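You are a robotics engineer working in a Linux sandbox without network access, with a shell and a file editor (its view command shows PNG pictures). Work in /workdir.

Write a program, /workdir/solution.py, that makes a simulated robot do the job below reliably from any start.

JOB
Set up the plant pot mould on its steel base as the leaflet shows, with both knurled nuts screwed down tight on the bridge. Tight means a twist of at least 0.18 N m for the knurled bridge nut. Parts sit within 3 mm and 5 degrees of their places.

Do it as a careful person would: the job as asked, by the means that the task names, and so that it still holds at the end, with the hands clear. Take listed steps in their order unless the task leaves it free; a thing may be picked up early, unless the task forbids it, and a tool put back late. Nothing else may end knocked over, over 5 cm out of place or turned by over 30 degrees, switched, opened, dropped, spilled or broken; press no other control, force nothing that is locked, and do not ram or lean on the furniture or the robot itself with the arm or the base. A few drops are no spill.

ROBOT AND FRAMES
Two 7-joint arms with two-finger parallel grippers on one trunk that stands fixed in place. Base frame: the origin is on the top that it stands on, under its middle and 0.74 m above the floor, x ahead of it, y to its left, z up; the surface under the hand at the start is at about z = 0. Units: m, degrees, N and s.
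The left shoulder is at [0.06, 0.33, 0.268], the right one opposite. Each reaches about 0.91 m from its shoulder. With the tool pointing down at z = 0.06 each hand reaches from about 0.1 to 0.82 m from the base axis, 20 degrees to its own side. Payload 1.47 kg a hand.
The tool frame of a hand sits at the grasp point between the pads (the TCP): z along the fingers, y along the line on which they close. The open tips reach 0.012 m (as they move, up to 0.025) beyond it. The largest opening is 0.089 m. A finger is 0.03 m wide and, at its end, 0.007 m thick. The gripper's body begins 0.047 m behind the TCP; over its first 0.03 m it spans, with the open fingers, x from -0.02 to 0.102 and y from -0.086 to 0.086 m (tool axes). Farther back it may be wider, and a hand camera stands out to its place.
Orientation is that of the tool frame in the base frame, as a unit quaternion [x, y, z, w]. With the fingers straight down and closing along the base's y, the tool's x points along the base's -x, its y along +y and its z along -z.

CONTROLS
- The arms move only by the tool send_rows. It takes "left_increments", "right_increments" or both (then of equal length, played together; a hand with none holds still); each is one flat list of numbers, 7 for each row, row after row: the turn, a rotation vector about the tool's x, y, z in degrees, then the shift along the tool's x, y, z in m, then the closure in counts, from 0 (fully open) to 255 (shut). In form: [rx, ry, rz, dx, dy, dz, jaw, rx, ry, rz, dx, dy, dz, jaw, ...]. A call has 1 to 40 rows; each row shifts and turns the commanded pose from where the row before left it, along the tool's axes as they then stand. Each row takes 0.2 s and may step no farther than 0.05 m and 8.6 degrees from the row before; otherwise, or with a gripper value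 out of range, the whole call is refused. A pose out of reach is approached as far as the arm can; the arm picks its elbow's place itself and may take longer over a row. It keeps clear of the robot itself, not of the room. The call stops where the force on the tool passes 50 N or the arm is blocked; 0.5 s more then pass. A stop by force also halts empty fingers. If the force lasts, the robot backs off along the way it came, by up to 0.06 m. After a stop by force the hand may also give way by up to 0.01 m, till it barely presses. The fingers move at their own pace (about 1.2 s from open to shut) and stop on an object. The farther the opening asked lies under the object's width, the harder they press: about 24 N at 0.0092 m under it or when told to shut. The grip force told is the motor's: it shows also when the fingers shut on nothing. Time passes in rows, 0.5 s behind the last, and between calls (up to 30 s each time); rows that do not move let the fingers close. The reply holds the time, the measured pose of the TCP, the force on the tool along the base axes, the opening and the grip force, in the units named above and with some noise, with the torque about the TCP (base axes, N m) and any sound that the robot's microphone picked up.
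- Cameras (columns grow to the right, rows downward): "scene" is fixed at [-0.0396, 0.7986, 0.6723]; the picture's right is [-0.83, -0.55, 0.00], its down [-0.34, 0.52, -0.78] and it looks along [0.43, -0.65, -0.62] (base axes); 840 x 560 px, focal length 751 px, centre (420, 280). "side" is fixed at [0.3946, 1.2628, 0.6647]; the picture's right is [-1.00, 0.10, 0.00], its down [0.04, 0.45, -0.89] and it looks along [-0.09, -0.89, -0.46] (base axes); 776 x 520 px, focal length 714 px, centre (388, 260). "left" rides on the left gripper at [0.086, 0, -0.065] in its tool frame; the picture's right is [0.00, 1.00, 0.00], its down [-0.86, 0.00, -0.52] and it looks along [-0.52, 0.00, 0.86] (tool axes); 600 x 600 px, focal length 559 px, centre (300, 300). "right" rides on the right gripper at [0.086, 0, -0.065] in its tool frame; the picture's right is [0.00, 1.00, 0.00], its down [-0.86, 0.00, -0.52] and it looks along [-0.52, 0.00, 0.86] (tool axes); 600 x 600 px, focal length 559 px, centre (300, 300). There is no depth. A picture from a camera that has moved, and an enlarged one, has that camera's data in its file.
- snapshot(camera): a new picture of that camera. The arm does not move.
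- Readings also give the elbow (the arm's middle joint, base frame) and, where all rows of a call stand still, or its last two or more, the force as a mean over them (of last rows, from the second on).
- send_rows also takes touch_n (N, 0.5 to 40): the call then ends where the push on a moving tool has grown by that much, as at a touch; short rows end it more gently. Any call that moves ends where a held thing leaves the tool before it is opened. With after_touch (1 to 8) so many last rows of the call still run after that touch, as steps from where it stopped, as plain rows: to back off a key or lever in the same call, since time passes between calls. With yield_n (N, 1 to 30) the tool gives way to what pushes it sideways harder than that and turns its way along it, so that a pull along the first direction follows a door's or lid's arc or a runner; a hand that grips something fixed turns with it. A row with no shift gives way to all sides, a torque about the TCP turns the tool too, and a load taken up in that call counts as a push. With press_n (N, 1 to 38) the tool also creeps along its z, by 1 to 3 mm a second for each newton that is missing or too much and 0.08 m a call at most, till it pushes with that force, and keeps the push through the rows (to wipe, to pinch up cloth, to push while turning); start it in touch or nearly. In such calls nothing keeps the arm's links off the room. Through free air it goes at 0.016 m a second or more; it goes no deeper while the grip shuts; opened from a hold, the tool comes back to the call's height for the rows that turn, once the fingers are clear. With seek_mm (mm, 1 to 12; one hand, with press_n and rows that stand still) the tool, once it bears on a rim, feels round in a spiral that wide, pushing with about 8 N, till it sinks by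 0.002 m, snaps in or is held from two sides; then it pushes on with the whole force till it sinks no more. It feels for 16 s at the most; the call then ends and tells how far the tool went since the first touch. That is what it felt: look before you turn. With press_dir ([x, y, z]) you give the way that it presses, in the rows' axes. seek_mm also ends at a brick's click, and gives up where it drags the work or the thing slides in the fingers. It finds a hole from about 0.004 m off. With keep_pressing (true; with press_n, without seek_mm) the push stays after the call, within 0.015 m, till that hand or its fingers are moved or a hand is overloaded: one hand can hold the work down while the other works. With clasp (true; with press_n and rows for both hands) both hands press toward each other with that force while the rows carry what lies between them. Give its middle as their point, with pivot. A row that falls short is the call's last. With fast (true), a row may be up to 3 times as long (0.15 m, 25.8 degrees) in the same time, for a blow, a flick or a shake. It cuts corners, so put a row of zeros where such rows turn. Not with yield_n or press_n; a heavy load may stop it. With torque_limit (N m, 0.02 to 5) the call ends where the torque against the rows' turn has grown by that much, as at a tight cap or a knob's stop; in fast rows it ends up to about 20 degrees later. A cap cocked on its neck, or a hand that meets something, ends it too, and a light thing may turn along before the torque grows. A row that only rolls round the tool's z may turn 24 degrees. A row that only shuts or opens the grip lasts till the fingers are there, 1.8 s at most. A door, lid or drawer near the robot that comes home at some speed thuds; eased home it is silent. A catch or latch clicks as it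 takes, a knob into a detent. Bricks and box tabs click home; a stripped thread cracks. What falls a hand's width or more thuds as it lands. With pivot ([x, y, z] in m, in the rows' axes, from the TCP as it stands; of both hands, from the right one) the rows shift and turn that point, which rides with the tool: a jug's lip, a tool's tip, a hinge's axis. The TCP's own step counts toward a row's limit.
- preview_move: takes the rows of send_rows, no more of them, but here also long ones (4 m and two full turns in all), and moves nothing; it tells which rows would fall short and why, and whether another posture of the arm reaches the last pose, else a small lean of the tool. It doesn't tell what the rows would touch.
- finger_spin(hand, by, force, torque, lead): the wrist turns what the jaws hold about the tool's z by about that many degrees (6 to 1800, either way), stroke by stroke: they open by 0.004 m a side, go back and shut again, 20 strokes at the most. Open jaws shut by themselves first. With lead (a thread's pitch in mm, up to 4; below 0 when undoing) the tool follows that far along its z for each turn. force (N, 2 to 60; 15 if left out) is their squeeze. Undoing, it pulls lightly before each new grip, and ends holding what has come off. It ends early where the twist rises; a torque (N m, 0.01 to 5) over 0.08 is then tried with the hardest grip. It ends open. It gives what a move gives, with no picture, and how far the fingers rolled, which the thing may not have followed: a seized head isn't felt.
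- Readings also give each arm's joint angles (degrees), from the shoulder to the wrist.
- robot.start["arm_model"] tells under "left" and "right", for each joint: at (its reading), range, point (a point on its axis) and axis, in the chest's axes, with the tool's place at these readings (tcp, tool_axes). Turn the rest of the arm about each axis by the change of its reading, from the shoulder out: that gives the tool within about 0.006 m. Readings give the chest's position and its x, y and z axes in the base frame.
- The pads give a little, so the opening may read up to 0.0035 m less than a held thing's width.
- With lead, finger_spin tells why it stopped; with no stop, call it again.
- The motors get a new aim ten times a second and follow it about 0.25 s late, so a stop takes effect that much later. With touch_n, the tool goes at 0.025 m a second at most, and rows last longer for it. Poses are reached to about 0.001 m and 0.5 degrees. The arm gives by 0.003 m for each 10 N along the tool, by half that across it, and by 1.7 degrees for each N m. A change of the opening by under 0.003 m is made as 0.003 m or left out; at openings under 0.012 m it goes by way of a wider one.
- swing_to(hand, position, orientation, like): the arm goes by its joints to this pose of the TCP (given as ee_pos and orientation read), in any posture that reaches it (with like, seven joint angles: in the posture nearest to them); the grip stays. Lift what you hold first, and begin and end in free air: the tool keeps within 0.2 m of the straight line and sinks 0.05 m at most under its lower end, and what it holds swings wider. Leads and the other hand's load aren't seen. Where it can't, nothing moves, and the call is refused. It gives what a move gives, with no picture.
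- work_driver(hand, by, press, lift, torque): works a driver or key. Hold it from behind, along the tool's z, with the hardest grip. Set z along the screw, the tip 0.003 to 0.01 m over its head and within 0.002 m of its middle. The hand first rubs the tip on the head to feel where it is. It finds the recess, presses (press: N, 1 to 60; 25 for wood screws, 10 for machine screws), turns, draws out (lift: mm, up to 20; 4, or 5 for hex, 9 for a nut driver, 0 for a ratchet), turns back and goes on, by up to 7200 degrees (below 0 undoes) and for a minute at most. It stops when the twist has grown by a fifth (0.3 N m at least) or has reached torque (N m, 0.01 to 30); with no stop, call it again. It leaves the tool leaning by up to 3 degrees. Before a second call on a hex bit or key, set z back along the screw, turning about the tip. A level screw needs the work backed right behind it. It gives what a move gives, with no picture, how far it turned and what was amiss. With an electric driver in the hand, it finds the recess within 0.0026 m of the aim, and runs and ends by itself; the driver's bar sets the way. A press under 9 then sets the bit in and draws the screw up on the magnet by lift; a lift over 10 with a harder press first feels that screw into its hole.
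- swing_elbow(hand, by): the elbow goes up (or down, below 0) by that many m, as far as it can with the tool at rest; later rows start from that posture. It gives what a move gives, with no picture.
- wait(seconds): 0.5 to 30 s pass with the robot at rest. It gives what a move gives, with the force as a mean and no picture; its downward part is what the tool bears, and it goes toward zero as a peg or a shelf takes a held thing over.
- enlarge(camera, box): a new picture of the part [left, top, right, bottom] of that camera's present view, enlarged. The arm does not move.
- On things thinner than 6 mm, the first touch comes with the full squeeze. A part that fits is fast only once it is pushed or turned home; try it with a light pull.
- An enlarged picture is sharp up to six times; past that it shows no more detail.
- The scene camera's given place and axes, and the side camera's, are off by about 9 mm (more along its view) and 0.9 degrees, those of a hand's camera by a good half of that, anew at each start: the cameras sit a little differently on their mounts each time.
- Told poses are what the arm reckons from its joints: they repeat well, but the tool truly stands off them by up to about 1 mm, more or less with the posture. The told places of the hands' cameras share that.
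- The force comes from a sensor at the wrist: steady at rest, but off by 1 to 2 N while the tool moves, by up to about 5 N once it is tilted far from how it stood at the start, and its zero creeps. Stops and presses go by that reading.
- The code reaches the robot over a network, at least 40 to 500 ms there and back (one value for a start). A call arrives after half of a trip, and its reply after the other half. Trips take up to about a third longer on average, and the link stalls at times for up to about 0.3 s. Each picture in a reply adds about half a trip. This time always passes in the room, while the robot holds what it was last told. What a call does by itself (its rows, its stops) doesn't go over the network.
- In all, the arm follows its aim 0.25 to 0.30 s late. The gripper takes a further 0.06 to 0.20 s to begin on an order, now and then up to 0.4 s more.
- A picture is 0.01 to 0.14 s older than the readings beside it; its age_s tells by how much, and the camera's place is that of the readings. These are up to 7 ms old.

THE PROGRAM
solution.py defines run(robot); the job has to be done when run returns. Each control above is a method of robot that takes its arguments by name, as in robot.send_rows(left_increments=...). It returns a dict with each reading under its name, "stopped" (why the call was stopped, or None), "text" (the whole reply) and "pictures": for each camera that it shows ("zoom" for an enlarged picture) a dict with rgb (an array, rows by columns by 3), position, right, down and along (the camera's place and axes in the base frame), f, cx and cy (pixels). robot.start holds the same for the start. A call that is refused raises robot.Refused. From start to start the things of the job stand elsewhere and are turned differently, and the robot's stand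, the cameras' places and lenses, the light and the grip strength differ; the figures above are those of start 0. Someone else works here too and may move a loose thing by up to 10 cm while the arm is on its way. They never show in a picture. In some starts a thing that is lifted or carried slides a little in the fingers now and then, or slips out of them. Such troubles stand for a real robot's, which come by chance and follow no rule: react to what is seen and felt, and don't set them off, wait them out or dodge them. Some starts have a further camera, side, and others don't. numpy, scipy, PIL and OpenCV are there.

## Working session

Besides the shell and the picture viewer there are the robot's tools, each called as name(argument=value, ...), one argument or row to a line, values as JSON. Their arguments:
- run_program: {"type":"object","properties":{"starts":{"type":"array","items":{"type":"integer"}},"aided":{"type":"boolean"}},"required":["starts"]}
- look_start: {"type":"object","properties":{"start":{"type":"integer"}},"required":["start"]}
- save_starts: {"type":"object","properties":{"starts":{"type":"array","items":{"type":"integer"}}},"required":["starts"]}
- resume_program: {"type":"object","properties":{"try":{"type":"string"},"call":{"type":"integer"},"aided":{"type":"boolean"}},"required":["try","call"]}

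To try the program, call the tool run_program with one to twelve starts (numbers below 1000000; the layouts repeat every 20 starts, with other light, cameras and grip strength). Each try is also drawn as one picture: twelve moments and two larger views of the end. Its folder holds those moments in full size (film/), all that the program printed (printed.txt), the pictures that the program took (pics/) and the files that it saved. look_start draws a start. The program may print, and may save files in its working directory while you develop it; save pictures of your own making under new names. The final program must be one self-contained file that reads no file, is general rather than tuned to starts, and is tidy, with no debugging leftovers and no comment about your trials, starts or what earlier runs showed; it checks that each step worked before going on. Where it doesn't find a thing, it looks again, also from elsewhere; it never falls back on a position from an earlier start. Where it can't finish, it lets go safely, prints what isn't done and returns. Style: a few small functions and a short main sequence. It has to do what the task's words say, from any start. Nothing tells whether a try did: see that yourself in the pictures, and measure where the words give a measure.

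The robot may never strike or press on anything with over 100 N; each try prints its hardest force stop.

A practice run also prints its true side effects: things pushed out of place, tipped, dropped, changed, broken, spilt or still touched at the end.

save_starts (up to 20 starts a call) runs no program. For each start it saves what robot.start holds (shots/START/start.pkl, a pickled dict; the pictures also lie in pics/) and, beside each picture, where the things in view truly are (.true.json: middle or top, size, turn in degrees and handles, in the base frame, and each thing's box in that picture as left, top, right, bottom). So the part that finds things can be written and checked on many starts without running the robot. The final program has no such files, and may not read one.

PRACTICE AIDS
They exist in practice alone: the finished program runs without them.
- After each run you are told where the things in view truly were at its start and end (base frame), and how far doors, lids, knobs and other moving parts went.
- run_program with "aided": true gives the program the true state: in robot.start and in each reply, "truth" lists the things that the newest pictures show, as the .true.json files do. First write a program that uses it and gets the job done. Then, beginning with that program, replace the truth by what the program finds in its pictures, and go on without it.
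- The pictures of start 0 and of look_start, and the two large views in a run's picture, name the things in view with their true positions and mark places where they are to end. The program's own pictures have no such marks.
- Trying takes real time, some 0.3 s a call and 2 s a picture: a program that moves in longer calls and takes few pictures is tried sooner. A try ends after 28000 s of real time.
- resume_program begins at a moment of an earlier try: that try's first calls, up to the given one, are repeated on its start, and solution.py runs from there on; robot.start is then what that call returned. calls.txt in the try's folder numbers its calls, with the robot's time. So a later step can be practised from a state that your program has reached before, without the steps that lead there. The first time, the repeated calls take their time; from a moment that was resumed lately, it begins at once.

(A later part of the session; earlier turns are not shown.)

View /workdir/dev/a.png

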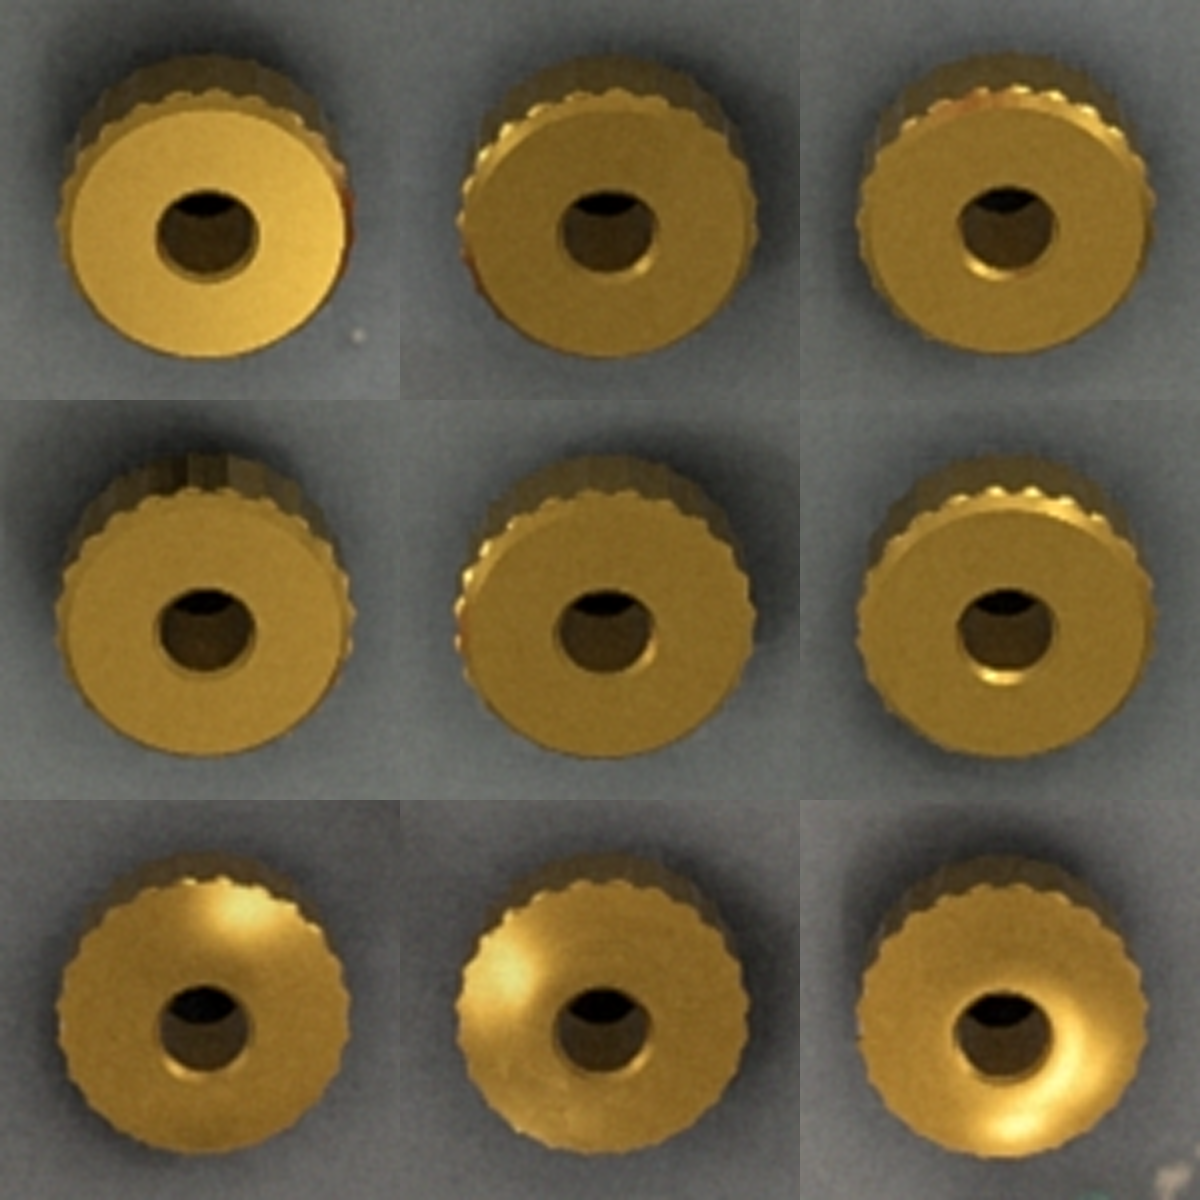

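```bash
cd /workdir && cat build.sh && wc -l src/*.py && cat src/a_geometry.py
```

```text
#!/bin/bash
cd /workdir
cat src/a_geometry.py src/b_vision.py src/c_arm.py src/d_task.py > solution.py
if [ "$1" != final ]; then cat src/z_dev.py >> solution.py; fi
if [ -n "$2" ]; then cat "$2" >> solution.py; fi
python3 -m py_compile solution.py && wc -l solution.py
  258 src/a_geometry.py
  232 src/b_vision.py
  158 src/c_arm.py
  401 src/d_task.py
   83 src/z_dev.py
 1132 total
"""Set up the plant pot mould: halves, collar, core and bridge onto the base, then both nuts tight.

Each part is found by fitting its known outline to the hand cameras' pictures. Poses are 4 x 4
matrices in metres; the outlines of the parts are written in millimetres.
"""
import functools
import itertools

import cv2
import numpy as np
from numpy.linalg import inv, norm
from scipy.linalg import eigh
from scipy.spatial import ConvexHull
from scipy.spatial.transform import Rotation

MM = 0.001


class Trouble(Exception):
    """A step did not work out."""


# ---------------------------------------------------------------- poses

def pose(place=(0, 0, 0), turn=(0, 0, 0)):
    T = np.eye(4)
    T[:3, :3] = cv2.Rodrigues(np.radians(np.array(turn, float)))[0]
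    T[:3, 3] = place
    return T


def spin(degrees):
    return pose(turn=(0, 0, degrees))


def rise(height):
    return pose((0, 0, height))


def apply(T, points):
    return np.asarray(points) @ T[:3, :3].T + T[:3, 3]


def turn_of(T):
    return Rotation.from_matrix(T[:3, :3]).as_rotvec(degrees=True)


def tilt_of(T):
    return np.degrees(np.arccos(np.clip(T[2, 2], -1, 1)))


def at_height(T, z):
    return rise(z - T[2, 3]) @ T


def upright(T):
    return pose(T[:3, 3]) @ spin(np.degrees(np.arctan2(T[1, 0] - T[0, 1], T[0, 0] + T[1, 1])))


def blend(A, B, part):
    """The pose that part of the way from A to B."""
    change = inv(A) @ B
    return A @ pose(change[:3, 3] * part, turn_of(change) * part)


def distance(A, B):
    return norm(A[:3, 3] - B[:3, 3])


DOWN = pose(turn=(0, 180, 0))


# ---------------------------------------------------------------- shapes

def rect(x0, x1, y0, y1, z):
    return [(x0, y0, z), (x1, y0, z), (x1, y1, z), (x0, y1, z)]


def circle(x, z, r, n=16):
    a = np.arange(n) * 2 * np.pi / n
    return np.c_[x + r * np.cos(a), r * np.sin(a), np.full(n, z)]


class Shape:
    """Convex solids, which hide and obstruct, a cloud of points that fills them, and the edges that show."""

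    def __init__(self):
        self.solids, self.cones = [], []
        self.cloud, self.points, self.tangents = np.zeros((3, 0, 3))

    def solid(self, *outlines):
        corners = np.vstack(outlines) * MM
        planes = np.unique(ConvexHull(corners).equations.round(6), axis=0)
        ticks = [np.linspace(a + MM, b - MM, min(round((b - a) / 0.005) + 2, 25))
                 for a, b in zip(corners.min(0), corners.max(0))]
        points = np.reshape(np.meshgrid(*ticks), (3, -1)).T
        self.cloud = np.r_[self.cloud, corners, points[(points @ planes[:, :3].T + planes[:, 3]).max(1) < 0]]
        self.solids.append(planes)
        return self

    def box(self, x0, x1, y0, y1, z0, z1):
        return self.solid(rect(x0, x1, y0, y1, z0), rect(x0, x1, y0, y1, z1))

    def cone(self, x, z0, r0, z1, r1):
        self.cones.append(np.array([x, z0, r0, z1, r1]) * MM)
        return self.solid(circle(x, z0, r0), circle(x, z1, r1))

    def line(self, corners, closed=True, spacing=4):
        corners = np.array(corners, float)
        for a, b in list(zip(corners, np.roll(corners, -1, 0)))[:None if closed else -1]:
            n = max(2, round(norm(b - a) / spacing))
            self._add(a + np.outer((np.arange(n) + 1) / (n + 1), b - a), np.tile((b - a) / norm(b - a), (n, 1)))

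    def ring(self, x, z, r, n=12):
        self._add(circle(x, z, r, n), np.roll(circle(0, 0, 1, n), -n // 4, 0))

    def _add(self, points, tangents):
        self.points, self.tangents = np.r_[self.points, points * MM], np.r_[self.tangents, tangents]

    def edges(self, eye):
        """The edge points that can be seen from eye, with the round parts' flanks, and their directions."""
        points, tangents = [self.points], [self.tangents]
        for x, z0, r0, z1, r1 in self.cones:
            away = eye[:2] - (x, 0)
            spread = np.arccos(np.clip((r0 + (r1 - r0) * (eye[2] - z0) / (z1 - z0)) / norm(away), -1, 1))
            steps = np.linspace(0.15, 0.85, max(2, round((z1 - z0) / 0.003)))[:, None]
            for a in np.arctan2(away[1], away[0]) + np.array([spread, -spread]) if spread > 0.3 else ():
                low, high = (np.array([x + r * np.cos(a), r * np.sin(a), z]) for r, z in ((r0, z0), (r1, z1)))
                points.append(low + steps * (high - low))
                tangents.append(np.tile((high - low) / norm(high - low), (len(steps), 1)))
        points, tangents = np.vstack(points), np.vstack(tangents)
        seen = ~self.hides(points, eye, -0.3 * MM)
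        return points[seen], tangents[seen]

    def hides(self, points, eye, margin):
        """Which of the points lie behind a solid."""
        hidden = np.zeros(len(points), bool)
        for planes in self.solids:
            rate = (eye - points) @ planes[:, :3].T + 1e-12
            t = (margin - points @ planes[:, :3].T - planes[:, 3]) / rate
            hidden |= np.where(rate < 0, t, 0).max(1).clip(0) < np.where(rate > 0, t, 1).min(1).clip(None, 1)
        return hidden

    def gaps(self, points):
        """How far at least each point is from the solids; below zero inside."""
        return np.min([(points @ planes[:, :3].T + planes[:, 3]).max(1) for planes in self.solids], axis=0)

    def join(self, other, T):
        """Take on another shape, which stands at T in this one's frame, with some of its edges."""
        self.solids += [planes @ inv(T) for planes in other.solids]
        self.cloud = np.r_[self.cloud, apply(T, other.cloud)]
        self._add(apply(T, other.points[::3]) / MM, other.tangents[::3] @ T[:3, :3].T)


def base_shape():
    s = Shape().box(-100, 100, -52, 52, 0, 10).cone(0, 10, 5, 20, 5).cone(0, 20.5, 3, 29, 3)
    s.line(rect(-100, 100, -52, 52, 13.9), spacing=6)
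    s.line(rect(-100, 100, -52, 52, 0.3), spacing=10)
    s.line(rect(-34.6, 34.6, -38.6, 38.6, 14), spacing=6)
    s.line(rect(-32.6, 32.6, -36.6, 36.6, 12), spacing=8)
    for k in (1, -1):
        s.solid(rect(k * 34.6, k * 100, -52, 52, 14), rect(k * 32.6, k * 100, -52, 52, 12),
                rect(k * 32.6, k * 100, -52, 52, 0))
        s.solid(rect(-100, 100, k * 38.6, k * 52, 14), rect(-100, 100, k * 36.6, k * 52, 12),
                rect(-100, 100, k * 36.6, k * 52, 0))
        s.cone(k * 75, 14, 7, 87.3, 7).cone(k * 75, 88, 4, 106.5, 4)
        s.ring(k * 75, 14, 7)
        s.ring(k * 75, 87.3, 7)
        s.ring(k * 75, 108, 3)
    return s


def half_shape():
    def outside(x, y, z):
        return [(x, 0, z), (x, y, z), (0, y, z), (-x, y, z), (-x, 0, z)]

    def inside(z):
        return circle(0, z, 18.4 + 0.08 * z, 8)[:5]
    s = Shape().box(-32, 32, 0, 36, 0, 6)
    lower = [inside(6), outside(32, 36, 1), outside(32, 36, 34)]
    upper = [inside(56), outside(29, 33, 34), outside(29, 33, 54), outside(27, 31, 56)]
    for outlines, i in itertools.product((lower, upper), range(4)):
        s.solid(inside(34)[i:i + 2], *(outline[i:i + 2] for outline in outlines))
    for outline in lower + upper:
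        s.line(outline, closed=False)
    for k in (1, -1):
        s.line([(k * x, 0, z) for x, z in ((6, 6), (18.9, 6), (22.9, 56), (27, 56))], closed=False)
        s.line([(k * 6, 0, 0), (k * 32, 0, 0), (k * 32, 0, 34)], closed=False)
        for x, y, z0, z1 in ((32, 36, 1, 34), (29, 33, 34, 54), (29, 0, 34, 54)):
            s.line([(k * x, y, z0), (k * x, y, z1)], closed=False)
    return s


def collar_shape():
    s = Shape()
    for z, chamfer in ((1, 0), (15, 16)):
        for x, y, height in ((37, 41, z), (29.4, 33.5, z), (30.5, 34.7, chamfer)):
            s.line(rect(-x, x, -y, y, height))
    for k in (1, -1):
        s.solid(*(rect(k * 29.4, k * 37, -41, 41, z) for z in (1, 15)), *(rect(k * 30.5, k * 36, -40, 40, z) for z in (0, 16)))
        s.solid(*(rect(-37, 37, k * 33.5, k * 41, z) for z in (1, 15)), *(rect(-36, 36, k * 34.7, k * 40, z) for z in (0, 16)))
        s.box(k * 37, k * 58, -10, 10, 1, 15)
        for z in (1, 15):
            s.line([(k * 37, 10, z), (k * 58, 10, z), (k * 58, -10, z), (k * 37, -10, z)], closed=False)
    return s


def core_shape():
    s = Shape().cone(0, 1, 14.1, 45.8, 18).cone(0, 45.8, 8, 65.4, 8).cone(0, 65.7, 4, 80.5, 4)
    for z, r, n in ((1, 14.1, 24), (45.8, 18, 32), (45.8, 8, 12), (65.4, 8, 16), (80.5, 4, 8), (82, 2.5, 8)):
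        s.ring(0, z, r, n)
    return s


def bridge_shape():
    s = Shape().solid(*(rect(-92 + c, 92 - c, c - 12, 12 - c, z) for z, c in ((0, 1), (1, 0), (11, 0), (12, 1))))
    for z, face in ((1, 0), (11, 12)):
        s.line(rect(-92, 92, -12, 12, z), spacing=5)
        for x in (-75, 0, 75):
            s.ring(x, face, 6.6)
    return s


def nut_shape():
    s = Shape().cone(0, 2.6, 14, 12.4, 14).solid(circle(0, 0, 10), circle(0, 14, 12.8))
    for z, r, n in ((2.6, 14, 32), (12.4, 14, 32), (14, 12.8, 16), (13.3, 4.2, 16)):
        s.ring(0, z, r, n)
    return s


def board_shape():
    """The board's top, with the bridge's two rests and the room that the leaflet behind it may take."""
    s = Shape().box(65, 115, 45, 55, 0, 10).box(65, 115, -55, -45, 0, 10)
    s.solid(rect(180, 210, -300, 400, -9), rect(375, 405, -300, 400, 260))
    s.line(rect(-170, 170, -400, 400, 0), spacing=15)
    return s


def tip_reach(gap):
    """How far the fingertips stand beyond the TCP at this opening."""
    return np.sqrt(0.055 ** 2 - (gap / 2 - 0.0095) ** 2) - 0.0305


def fingers_shape(gap):
    s, g, tip = Shape(), gap / MM / 2, tip_reach(gap) / MM
    for k in (1, -1):
        s.box(-15, 15, k * g, k * (g + 7), tip - 41, tip).box(-8, 8, k * g, k * (g + 14), tip - 41, tip - 8)
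        s.box(-14, 14, k * g, k * (g + 17), tip - 60, tip - 35)
        s.solid(rect(-7, 7, k * g, k * (g + 17), tip - 38), rect(-7, 7, k * g, k * (g + 52), tip - 66),
                rect(-7, 7, k * g, k * (g + 45), tip - 90))
    return s


@functools.cache
def hand_shape(gap):
    """The fingers, the gripper's body and its camera."""
    s = fingers_shape(gap).box(-24, 24, -54, 54, -80, -47).box(-56, 32, -54, 54, -200, -80)
    return s.box(30, 110, -13, 13, -110, -62)
```

```bash
cd /workdir && cat src/b_vision.py
```

```text
# ---------------------------------------------------------------- seeing

def axes_of(picture):
    return Rotation.from_matrix(np.c_[picture["right"], picture["down"], picture["along"]]).as_matrix()


class View:
    """One picture by a hand's camera."""

    def __init__(self, picture, arm):
        self.arm, self.tool, self.fingers = arm, arm.pose, fingers_shape(arm.gap)
        self.frame = pose(arm.pose[:3, 3])      # the camera's told axes, at the TCP
        self.frame[:3, :3] = axes_of(picture)
        self.focus, self.centre = picture["f"], np.array([picture["cx"], picture["cy"]]) - 0.5
        smooth = cv2.GaussianBlur(picture["rgb"].astype(np.float32), (0, 0), 1.0)
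        self.colours = smooth / np.median(smooth[:400], axis=(0, 1))
        self.image = self.colours @ np.float32([[0.3, 0.4, 0.3], [1.5, -1.5, 0], [0, -1.5, 1.5]]).T    # shade and hue
        self.maps = {}

    @property
    def camera(self):
        return self.frame @ self.arm.mount

    def pixels(self, points):
        seen = apply(inv(self.camera), points)
        return seen[..., :2] / seen[..., 2:].clip(0.01) * self.focus + self.centre

    def scale(self, T):
        """Pixels to the metre at T."""
        return self.focus / distance(self.camera, T)

    def shows(self, points):
        """Which of the points lie in the picture and not behind the fingers."""
        to_tool = inv(self.tool)
        behind = self.fingers.hides(apply(to_tool, points), apply(to_tool, self.camera[:3, 3]), MM)
        return (abs(self.pixels(points) - self.centre) < self.centre - 6).all(1) & ~behind

    def outline(self, shape, T, others=None):
        """Edge points of a shape at T and the edges' normals in the picture; given the other things, only those seen."""
        eye = self.camera[:3, 3]
        points, tangents = shape.edges(apply(inv(T), eye))
        points, tangents = apply(T, points), tangents @ T[:3, :3].T
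        if others is not None:
            seen = self.shows(points)
            for other in others:
                seen &= ~other.shape.hides(apply(inv(other.pose), points), apply(inv(other.pose), eye), -0.3 * MM)
            points, tangents = points[seen], tangents[seen]
        along = self.pixels(points + tangents * MM) - self.pixels(points)
        return points, along[:, ::-1] * (1, -1) / (norm(along, axis=1, keepdims=True) + 1e-9)

    def ridges(self, spread):
        """For eight directions, how surely an edge across that direction lies within spread pixels."""
        if spread not in self.maps:
            dx, dy = (cv2.Sobel(self.image, -1, *order, scale=1 / 8) for order in ((1, 0), (0, 1)))
            slopes = np.array([norm(dx * np.cos(a) + dy * np.sin(a), axis=2) for a in np.arange(8) * np.pi / 8])
            soft = np.array([cv2.blur(slope, (9, 9)) for slope in slopes])
            strength = (slopes - np.maximum(2 * np.roll(slopes, 4, 0), soft) - 0.002).clip(0)
            disc = cv2.getStructuringElement(cv2.MORPH_ELLIPSE, (2 * spread + 1,) * 2)
            self.maps[spread] = np.array([cv2.blur(cv2.dilate(s / (s + 0.006), disc), (spread + 1 | 1,) * 2)
                                          for s in strength.astype(np.float32)])
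        return self.maps[spread]

    def tint(self, colour):
        """How well each pixel suits a colour."""
        if colour not in self.maps:
            r, g, b = np.moveaxis(np.log((self.colours + 0.2) / 1.2), 2, 0)
            grey = 0.22 - np.maximum(abs(r - g), abs(b - g))
            suits = {"pink": np.minimum(r - g - 0.2, b - g + 0.08), "blue": b - r - 0.25,
                     "brass": np.minimum(r - b - 0.3, g - b - 0.15), "dark": np.minimum(grey, -0.15 - g),
                     "white": np.minimum(grey, g + 0.05), "any": np.ones_like(g)}[colour]
            self.maps[colour] = (0.5 + suits / 0.1).clip(0, 1)
        return self.maps[colour]

    def near(self, colour, points):
        """Which of the points have the colour around them in the picture."""
        size = round(0.07 * self.scale(pose(points.mean(0))))
        around = cv2.blur(self.tint(colour).astype(np.float32), (size, size))
        return cv2.remap(around, self.pixels(points)[None].astype(np.float32), None, cv2.INTER_NEAREST)[0] > 0.05

    def rate(self, thing, T, shifts, spread, others=None):
        """How well the thing, at T moved by each of the shifts, explains the picture: from 0 to 1."""
        def mean_of(maps, layers, points, unseen):
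            u, v = np.moveaxis(self.pixels(points + shifts[:, None]).round().astype(int), 2, 0)
            inside = (np.minimum(u, v) >= 0) & (u < maps.shape[2]) & (v < maps.shape[1])
            return np.where(inside, maps[layers, v * inside, u * inside], unseen).sum(1) / (len(points) + 1)
        points, normals = self.outline(thing.shape, T, others)
        some = slice(None, None, len(points) // 90 + 1)
        layers = np.round(np.arctan2(normals[some, 1], normals[some, 0]) * 8 / np.pi).astype(int) % 8
        rating = mean_of(self.ridges(max(1, round(spread * self.scale(T)))), layers, points[some], 0.2)
        if others is None and thing.colour != "any":
            rating *= mean_of(self.tint(thing.colour)[None], 0, apply(T, thing.body), 0.5)
        return rating

    def colour_share(self, thing, T, others):
        """How much of what should be seen of a thing at T has its colour."""
        points, eye = apply(T, thing.body), self.camera[:3, 3]
        seen = self.shows(points)
        for other in others:
            seen &= ~other.shape.hides(apply(inv(other.pose), points), apply(inv(other.pose), eye), 0)
        u, v = self.pixels(points[seen]).astype(int).T
        return min(1, (self.tint(thing.colour)[v, u].sum() + 1) / (0.6 * len(u) + 1))

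    def offsets(self, points, normals, reach):
        """How many pixels along its normal the likeliest edge lies from each point, and how strong it is."""
        steps = np.arange(-reach - 4.5, reach + 4.6, 0.5)
        across = self.pixels(points)[:, None] + steps[:, None] * normals[:, None]
        along = normals[:, None, ::-1] * (1, -1)
        profile = np.mean([cv2.remap(self.image, (across + k * along).astype(np.float32), None, cv2.INTER_CUBIC,
                                     borderMode=cv2.BORDER_REPLICATE) for k in (-3, -1.5, 0, 1.5, 3)], axis=0)
        slope = norm(profile[:, 2:] - profile[:, :-2], axis=2)
        a, b, c, steps = slope[:, 6:-8], slope[:, 7:-7], slope[:, 8:-6], steps[8:-8]
        sharp = ((b > a) & (b >= c)) * (b - np.minimum(slope[:, :-14], slope[:, 14:])).clip(0)
        best = np.arange(len(points)), (sharp / (sharp + 0.05) * np.exp(-(steps / reach) ** 2)).argmax(1)
        a, b, c, sharp = a[best], b[best], c[best], sharp[best]
        return steps[best[1]] + 0.25 * (a - c) / np.minimum(a - 2 * b + c, -1e-9) * (sharp > 0), sharp

    def matches(self, shape, T, reach, others):
        """Seen edge points of a shape at T, each with its offset in pixels, its weight and d offset / d point."""
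        points, normals = self.outline(shape, T, others)
        if not len(points):
            return points, np.zeros(0), np.zeros(0), points
        reach = max(2.0, reach * self.scale(T))
        offsets, strength = self.offsets(points, normals, reach)
        weights = strength ** 2 / (strength ** 2 + 0.02 ** 2) / (1 + (3 * offsets / reach) ** 2) ** 2
        rates = np.transpose([((self.pixels(points + 1e-5 * e) - self.pixels(points)) * normals).sum(1) / 1e-5
                              for e in np.eye(3)])
        return points, offsets, weights, rates


def twist_rates(frame, points, rates):
    """How the points' offsets change as they shift (m) and turn (degrees) with a frame, in its own axes."""
    return np.c_[rates @ frame[:3, :3], np.radians(np.cross(points - frame[:3, 3], rates)) @ frame[:3, :3]]


def twist_of(T):
    return np.r_[T[:3, 3], turn_of(T)]


def fit(views, shape, expected, leeway, others=(), reach=2 * MM, pivot=np.eye(4)):
    """Refine a pose till the shape's edges lie on those of the views.

    leeway is how far it may well lie from the expected pose: three shifts (mm) and three turns of the pivot.
    Also gives the share of the edges that agree, in the direction in which the fewest do.
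    """
    frame, stiffness = expected @ pivot, 1 / np.square(np.multiply(leeway, (MM, MM, MM, 1, 1, 1)))
    for reach in np.geomspace(reach, MM, 10):
        H, g = np.diag(stiffness), -stiffness * twist_of(inv(expected @ pivot) @ frame)
        agreeing, seen = np.eye(2), 2 * np.eye(2)
        for view in views:
            points, offsets, weights, rates = view.matches(shape, frame @ inv(pivot), reach, others)
            across = rates[:, :2] / norm(rates[:, :2], axis=1, keepdims=True).clip(1e-9)
            agreeing, seen = agreeing + across.T * (weights > 0.2) @ across, seen + across.T @ across
            J = twist_rates(frame, points, rates)
            weights = weights / (2 + 0.3 * norm(rates * MM, axis=1) ** 2)      # neighbours share their errors
            H, g = H + J.T * weights @ J, g + J.T * weights @ offsets
        step = np.linalg.solve(H, g)
        frame = frame @ pose(step[:3], step[3:])
    return frame @ inv(pivot), eigh(agreeing, seen)[0][0]


def grid(reach, step, axes=np.eye(3)[:2]):
    """Shifts along two axes, up to reach either way."""
    ticks = [np.arange(-r, r + step / 2, step) for r in np.broadcast_to(reach, 2)]
    return np.array(list(itertools.product(*ticks))) @ axes


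def best_of(views, thing, poses, shifts, step, others=None, favour=1):
    """The best rating of these poses under these shifts, and its pose."""
    ratings = np.array([sum(view.rate(thing, T, shifts, step / 2, others) for view in views) for T in poses]) * favour
    turn, shift = np.unravel_index(ratings.argmax(), ratings.shape)
    return ratings.max(), pose(shifts[shift]) @ poses[turn]


def scan(view, thing, middle, reach, step=5 * MM):
    """Where an upright thing may stand within reach of a point, as (rating, pose)."""
    patches = np.ceil(np.broadcast_to(reach, 2) / 0.05).astype(int)
    shifts, found = grid(reach / patches, step), []
    for patch in np.ndindex(*patches):
        T = pose((*middle + reach * ((2 * np.array(patch) + 1) / patches - 1), thing.levels[0]))
        places = apply(T, shifts + (0, 0, thing.body[:, 2].mean()))
        likely = shifts[view.shows(places) & view.near(thing.colour, places)]
        if len(likely):
            found += [best_of([view], thing, [T @ spin(yaw)], likely, step) for yaw in thing.yaws]
    return found


def leading(found, count):
    """The best few of (rating, pose, ...), no two of them much the same."""
    kept = []
    for option in sorted(found, key=lambda option: -option[0]):
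        if len(kept) < count and all(distance(option[1], k[1]) > 0.01 or norm(option[1] - k[1]) > 0.6
                                     or option[2:] != k[2:] for k in kept):
            kept.append(option)
    return kept


def sharpen(view, thing, T, others):
    """The best pose close to T, in steps of a millimetre, at one of the heights at which the thing may rest."""
    turns = np.linspace(-0.75, 0.75, 7) * thing.yaws.step if len(thing.yaws) > 1 else [0]
    ray = apply(T, thing.body.mean(0)) - view.camera[:3, 3]
    options = []
    for level in thing.levels:
        if abs(level - T[2, 3]) < 0.022:
            poses = [pose(ray / ray[2] * (level - T[2, 3])) @ upright(T) @ spin(a) for a in turns]
            rating, best = best_of([view], thing, poses, grid(6 * MM, MM), MM, others)
            options.append((rating * (1 if level == thing.levels[0] else 0.93), best))
    return max(options, key=lambda option: option[0], default=(0, T))[1]


def settle(view, thing, T, others):
    """How well the thing suits the view near T, and its pose there."""
    resting = at_height(T, min(thing.levels, key=lambda level: abs(level - T[2, 3])))
    still = fit([view], thing.shape, resting, [0.5, 0.5, 0.5, 0.3, 0.3, 0.3], others)
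    moved = fit([view], thing.shape, sharpen(view, thing, T, others), [3, 3, 0.7, 0.7, 0.7, 3], others)
    T, share = still if still[1] > moved[1] - 0.05 else moved
    return share * view.colour_share(thing, T, others), T


def in_hand(view, part, grasp, others):
    """How a held part lies in the fingers, in which it may have slid or swung: the tool's pose in its frame."""
    swings = [view.tool @ pose((0, 0, 0.015), (0, a, 0)) @ rise(-0.015) @ inv(grasp) for a in range(-24, 25, 3)]
    slides = grid(0.012, MM, view.tool[:3, [0, 2]].T)
    favour = 1 - 0.004 * abs(np.arange(-24, 25, 3))[:, None] - 5 * norm(slides, axis=1)
    slid = best_of([view], part, swings, slides, MM, others, favour)[1]
    still = fit([view], part.shape, view.tool @ inv(grasp), [0.7, 0.5, 0.4, 0.3, 0.5, 0.3], others, pivot=grasp)
    moved = fit([view], part.shape, slid, [2, 0.5, 2, 0.3, 3, 0.3], others, pivot=grasp)
    T, share = still if still[1] > moved[1] - 0.05 else moved
    if share < 0.3:
        raise Trouble(f"the {part.name} can't be made out in the fingers")
    return inv(T) @ view.tool
```

```bash
cd /workdir && cat src/c_arm.py
```

```text
# ---------------------------------------------------------------- arms

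WIDEST = 0.0888         # opening of the fingers
ELBOW_ROOM = 0.135      # how far the right elbow may stand out beside its shoulder, toward the wall
TRAVEL = 0.27           # height of an empty hand between places
CARRY = 0.145           # height of a carried part's underside: just over the base's studs


class Arm:
    def __init__(self, robot, side):
        self.robot, self.side, self.model = robot, side, robot.start["arm_model"][side]
        self.chest = np.array(robot.start["chest position"])
        self.shoulder = self.chest + self.model["point"][0]
        self.load = self.grasp = self.taken_at = None      # the part held, the tool's pose in it, where it was
        self.closure, self.calibrated = 0, False
        self.read(robot.start)
        self.aim = self.pose
        picture = robot.start["pictures"][side]
        self.mount = pose((picture["position"] - self.pose[:3, 3]) @ axes_of(picture))      # the camera's, in a view's frame

    def read(self, reply):
        self.pose = pose(reply[self.side + "_ee_pos"])
        self.pose[:3, :3] = Rotation.from_quat(reply[self.side + "_orientation"]).as_matrix()
        self.gap = reply[self.side + "_finger_gap"]
        self.joints = np.array(reply[self.side + "_joint angles"])
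        if self.load and self.gap < self.load.width - 4 * MM:
            lost, self.load, self.aim = self.load, None, self.pose
            self.release()
            raise Trouble(f"the {lost.name} isn't in the fingers")
        return reply

    def forward(self, joints):
        """The tool's pose, and a point and the axis of each joint, at these joint angles."""
        T, points, axes = pose(self.chest), [], []
        for point, axis, angle in zip(self.model["point"], np.array(self.model["axis"]), joints - self.model["at"]):
            points.append(apply(T, point))
            axes.append(T[:3, :3] @ axis)
            T = T @ pose(point, axis * angle) @ pose(np.negative(point))
        tool = pose(self.model["tcp"])
        tool[:3, :3] = np.transpose(self.model["tool_axes"])
        return T @ tool, np.array(points), np.array(axes)

    def radius(self, T):
        return norm(T[:2, 3] - self.shoulder[:2])

    def posture(self, T):
        """Joint angles for the tool pose T with the elbow up and tucked in; None where there are none."""
        x, y = T[:2, 3] - self.shoulder[:2]
        bearing = np.degrees(np.arctan2(y, x)) * np.sign(self.model["axis"][0][2])
        for swivel in (0, 15, 30, 45, 60):
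            joints = np.array([bearing - swivel, 0, swivel, 110, 0, 70, 0.0])
            now, _, axes = self.forward(joints)
            joints[6] = turn_of(T @ inv(now)) @ axes[6]
            for _ in range(25):
                now, points, axes = self.forward(joints)
                miss = np.r_[T[:3, 3] - now[:3, 3], 0.3 * np.radians(turn_of(T @ inv(now)))]
                if norm(miss) < 0.3 * MM:
                    break
                J = np.c_[np.cross(axes, now[:3, 3] - points), 0.3 * axes].T * (1, 1, 0, 1, 1, 1, 1)
                step = np.linalg.solve(J.T @ J + 1e-4 * np.eye(7), J.T @ miss)
                joints += np.degrees(step * min(1, 0.4 / abs(step).max()))
            joints[6] = (joints[6] + 180) % 360 - 180
            if norm(miss) >= 0.3 * MM or not 28 < joints[3] < 179.5 or abs(joints[6]) > 172:
                return None
            housing = points[3][1] - 0.113 * abs(axes[3][1]) - 0.045 * norm(axes[3][[0, 2]])
            if self.side == "left" or self.shoulder[1] - housing < ELBOW_ROOM:
                return joints
        return None

    def joints_for(self, T):
        joints = self.posture(T)
        if joints is None:
            raise Trouble(f"the {self.side} arm can't reach {T[:3, 3].round(3)}")
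        return joints

    def swing(self, T):
        joints = self.joints_for(T)
        try:
            reply = self.read(self.robot.swing_to(hand=self.side, position=T[:3, 3].tolist(), like=joints.tolist(),
                                                  orientation=Rotation.from_matrix(T[:3, :3]).as_quat().tolist()))
        except self.robot.Refused as why:
            raise Trouble(f"the {self.side} arm can't swing to {T[:3, 3].round(3)}: {why}") from None
        self.aim = self.pose if reply["stopped"] else T
        if reply["stopped"]:
            raise Trouble(reply["stopped"])

    def send(self, rows, **options):
        return self.read(self.robot.send_rows(**{self.side + "_increments": [float(v) for v in rows]}, **options))

    def move(self, T, step=0.03, **options):
        """Go straight to T; returns why the move was stopped, or None."""
        change = inv(self.aim) @ T
        shift, turn = change[:3, 3], turn_of(change)
        n = int(np.clip(np.ceil(max(norm(shift) / step, norm(turn) / 8)), 1, 40))
        rows = [v for i in range(n) for v in (*turn / n, *apply(pose(turn=-turn * i / n), shift / n), self.closure)]
        stopped = self.send(rows, **options)["stopped"]
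        if stopped and "row's line" in stopped:
            part = (inv(self.aim) @ self.pose)[:3, 3] @ shift / max(shift @ shift, 1e-12)
            self.aim = blend(self.aim, T, part)
        else:
            self.aim = self.pose if stopped or "press_n" in options or distance(self.pose, T) > 4 * MM else T
        return stopped

    def set_gap(self, gap):
        self.closure = round(255 * np.clip(1 - gap / WIDEST, 0, 1))
        self.send([0] * 6 + [self.closure])

    def take(self, part, grasp):
        self.load, self.grasp, self.taken_at = part, grasp, part.pose
        self.set_gap(0)
        if self.gap > part.width + 4 * MM:
            self.release()
            raise Trouble(f"the fingers sit askew on the {part.name}")

    def release(self):
        """Let go and rise clear of what was held."""
        if self.load:
            self.load.pose, self.load = self.pose @ inv(self.grasp), None
        if self.closure == 255:
            self.set_gap(self.gap + 14 * MM)
        self.move(rise(0.04) @ self.aim, step=0.008)

    def look(self):
        self.read(self.robot.wait(seconds=0.5))
        self.aim = self.pose
        return View(self.robot.snapshot(camera=self.side)["pictures"][self.side], self)

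    def over(self, radius, bearing, height):
        """The tool's pose at a radius and bearing from the shoulder, with the camera on the far side."""
        return pose((*self.shoulder[:2], 0)) @ spin(bearing) @ pose((radius, 0, height)) @ spin(180) @ DOWN

    def facing(self, T, nearest=0.0):
        """The same for the place of T, or as near to it as that radius allows."""
        x, y = T[:2, 3] - self.shoulder[:2]
        return self.over(max(np.hypot(x, y), nearest), np.degrees(np.arctan2(y, x)), T[2, 3])

    def clear(self, T):
        """The tool's pose above T at which nothing is in the way."""
        if self.load:
            return rise(CARRY - apply(T @ inv(self.grasp), self.load.shape.cloud)[:, 2].min()) @ T
        return at_height(T, TRAVEL)

    def lift(self):
        if self.aim[2, 3] < self.clear(self.aim)[2, 3] - 0.005:
            self.move(self.clear(self.aim), step=0.02)

    def carry(self, T):
        """Take the load to T at an even height and pace, turning the way that the wrist can."""
        middle = self.forward((self.joints + self.joints_for(T)) / 2)[0]
        for goal in (self.clear(middle), T) if norm(self.aim - T) > 0.1 else (T,):
            if self.move(goal, step=0.02):
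                raise Trouble(f"the {self.side} arm was stopped on its way")

    def lower(self, T, step=0.02, touch=8):
        """Go to T by feel; returns by how much a touch kept the tool short of it."""
        return distance(self.pose, T) if self.move(T, step, touch_n=touch) else 0
```

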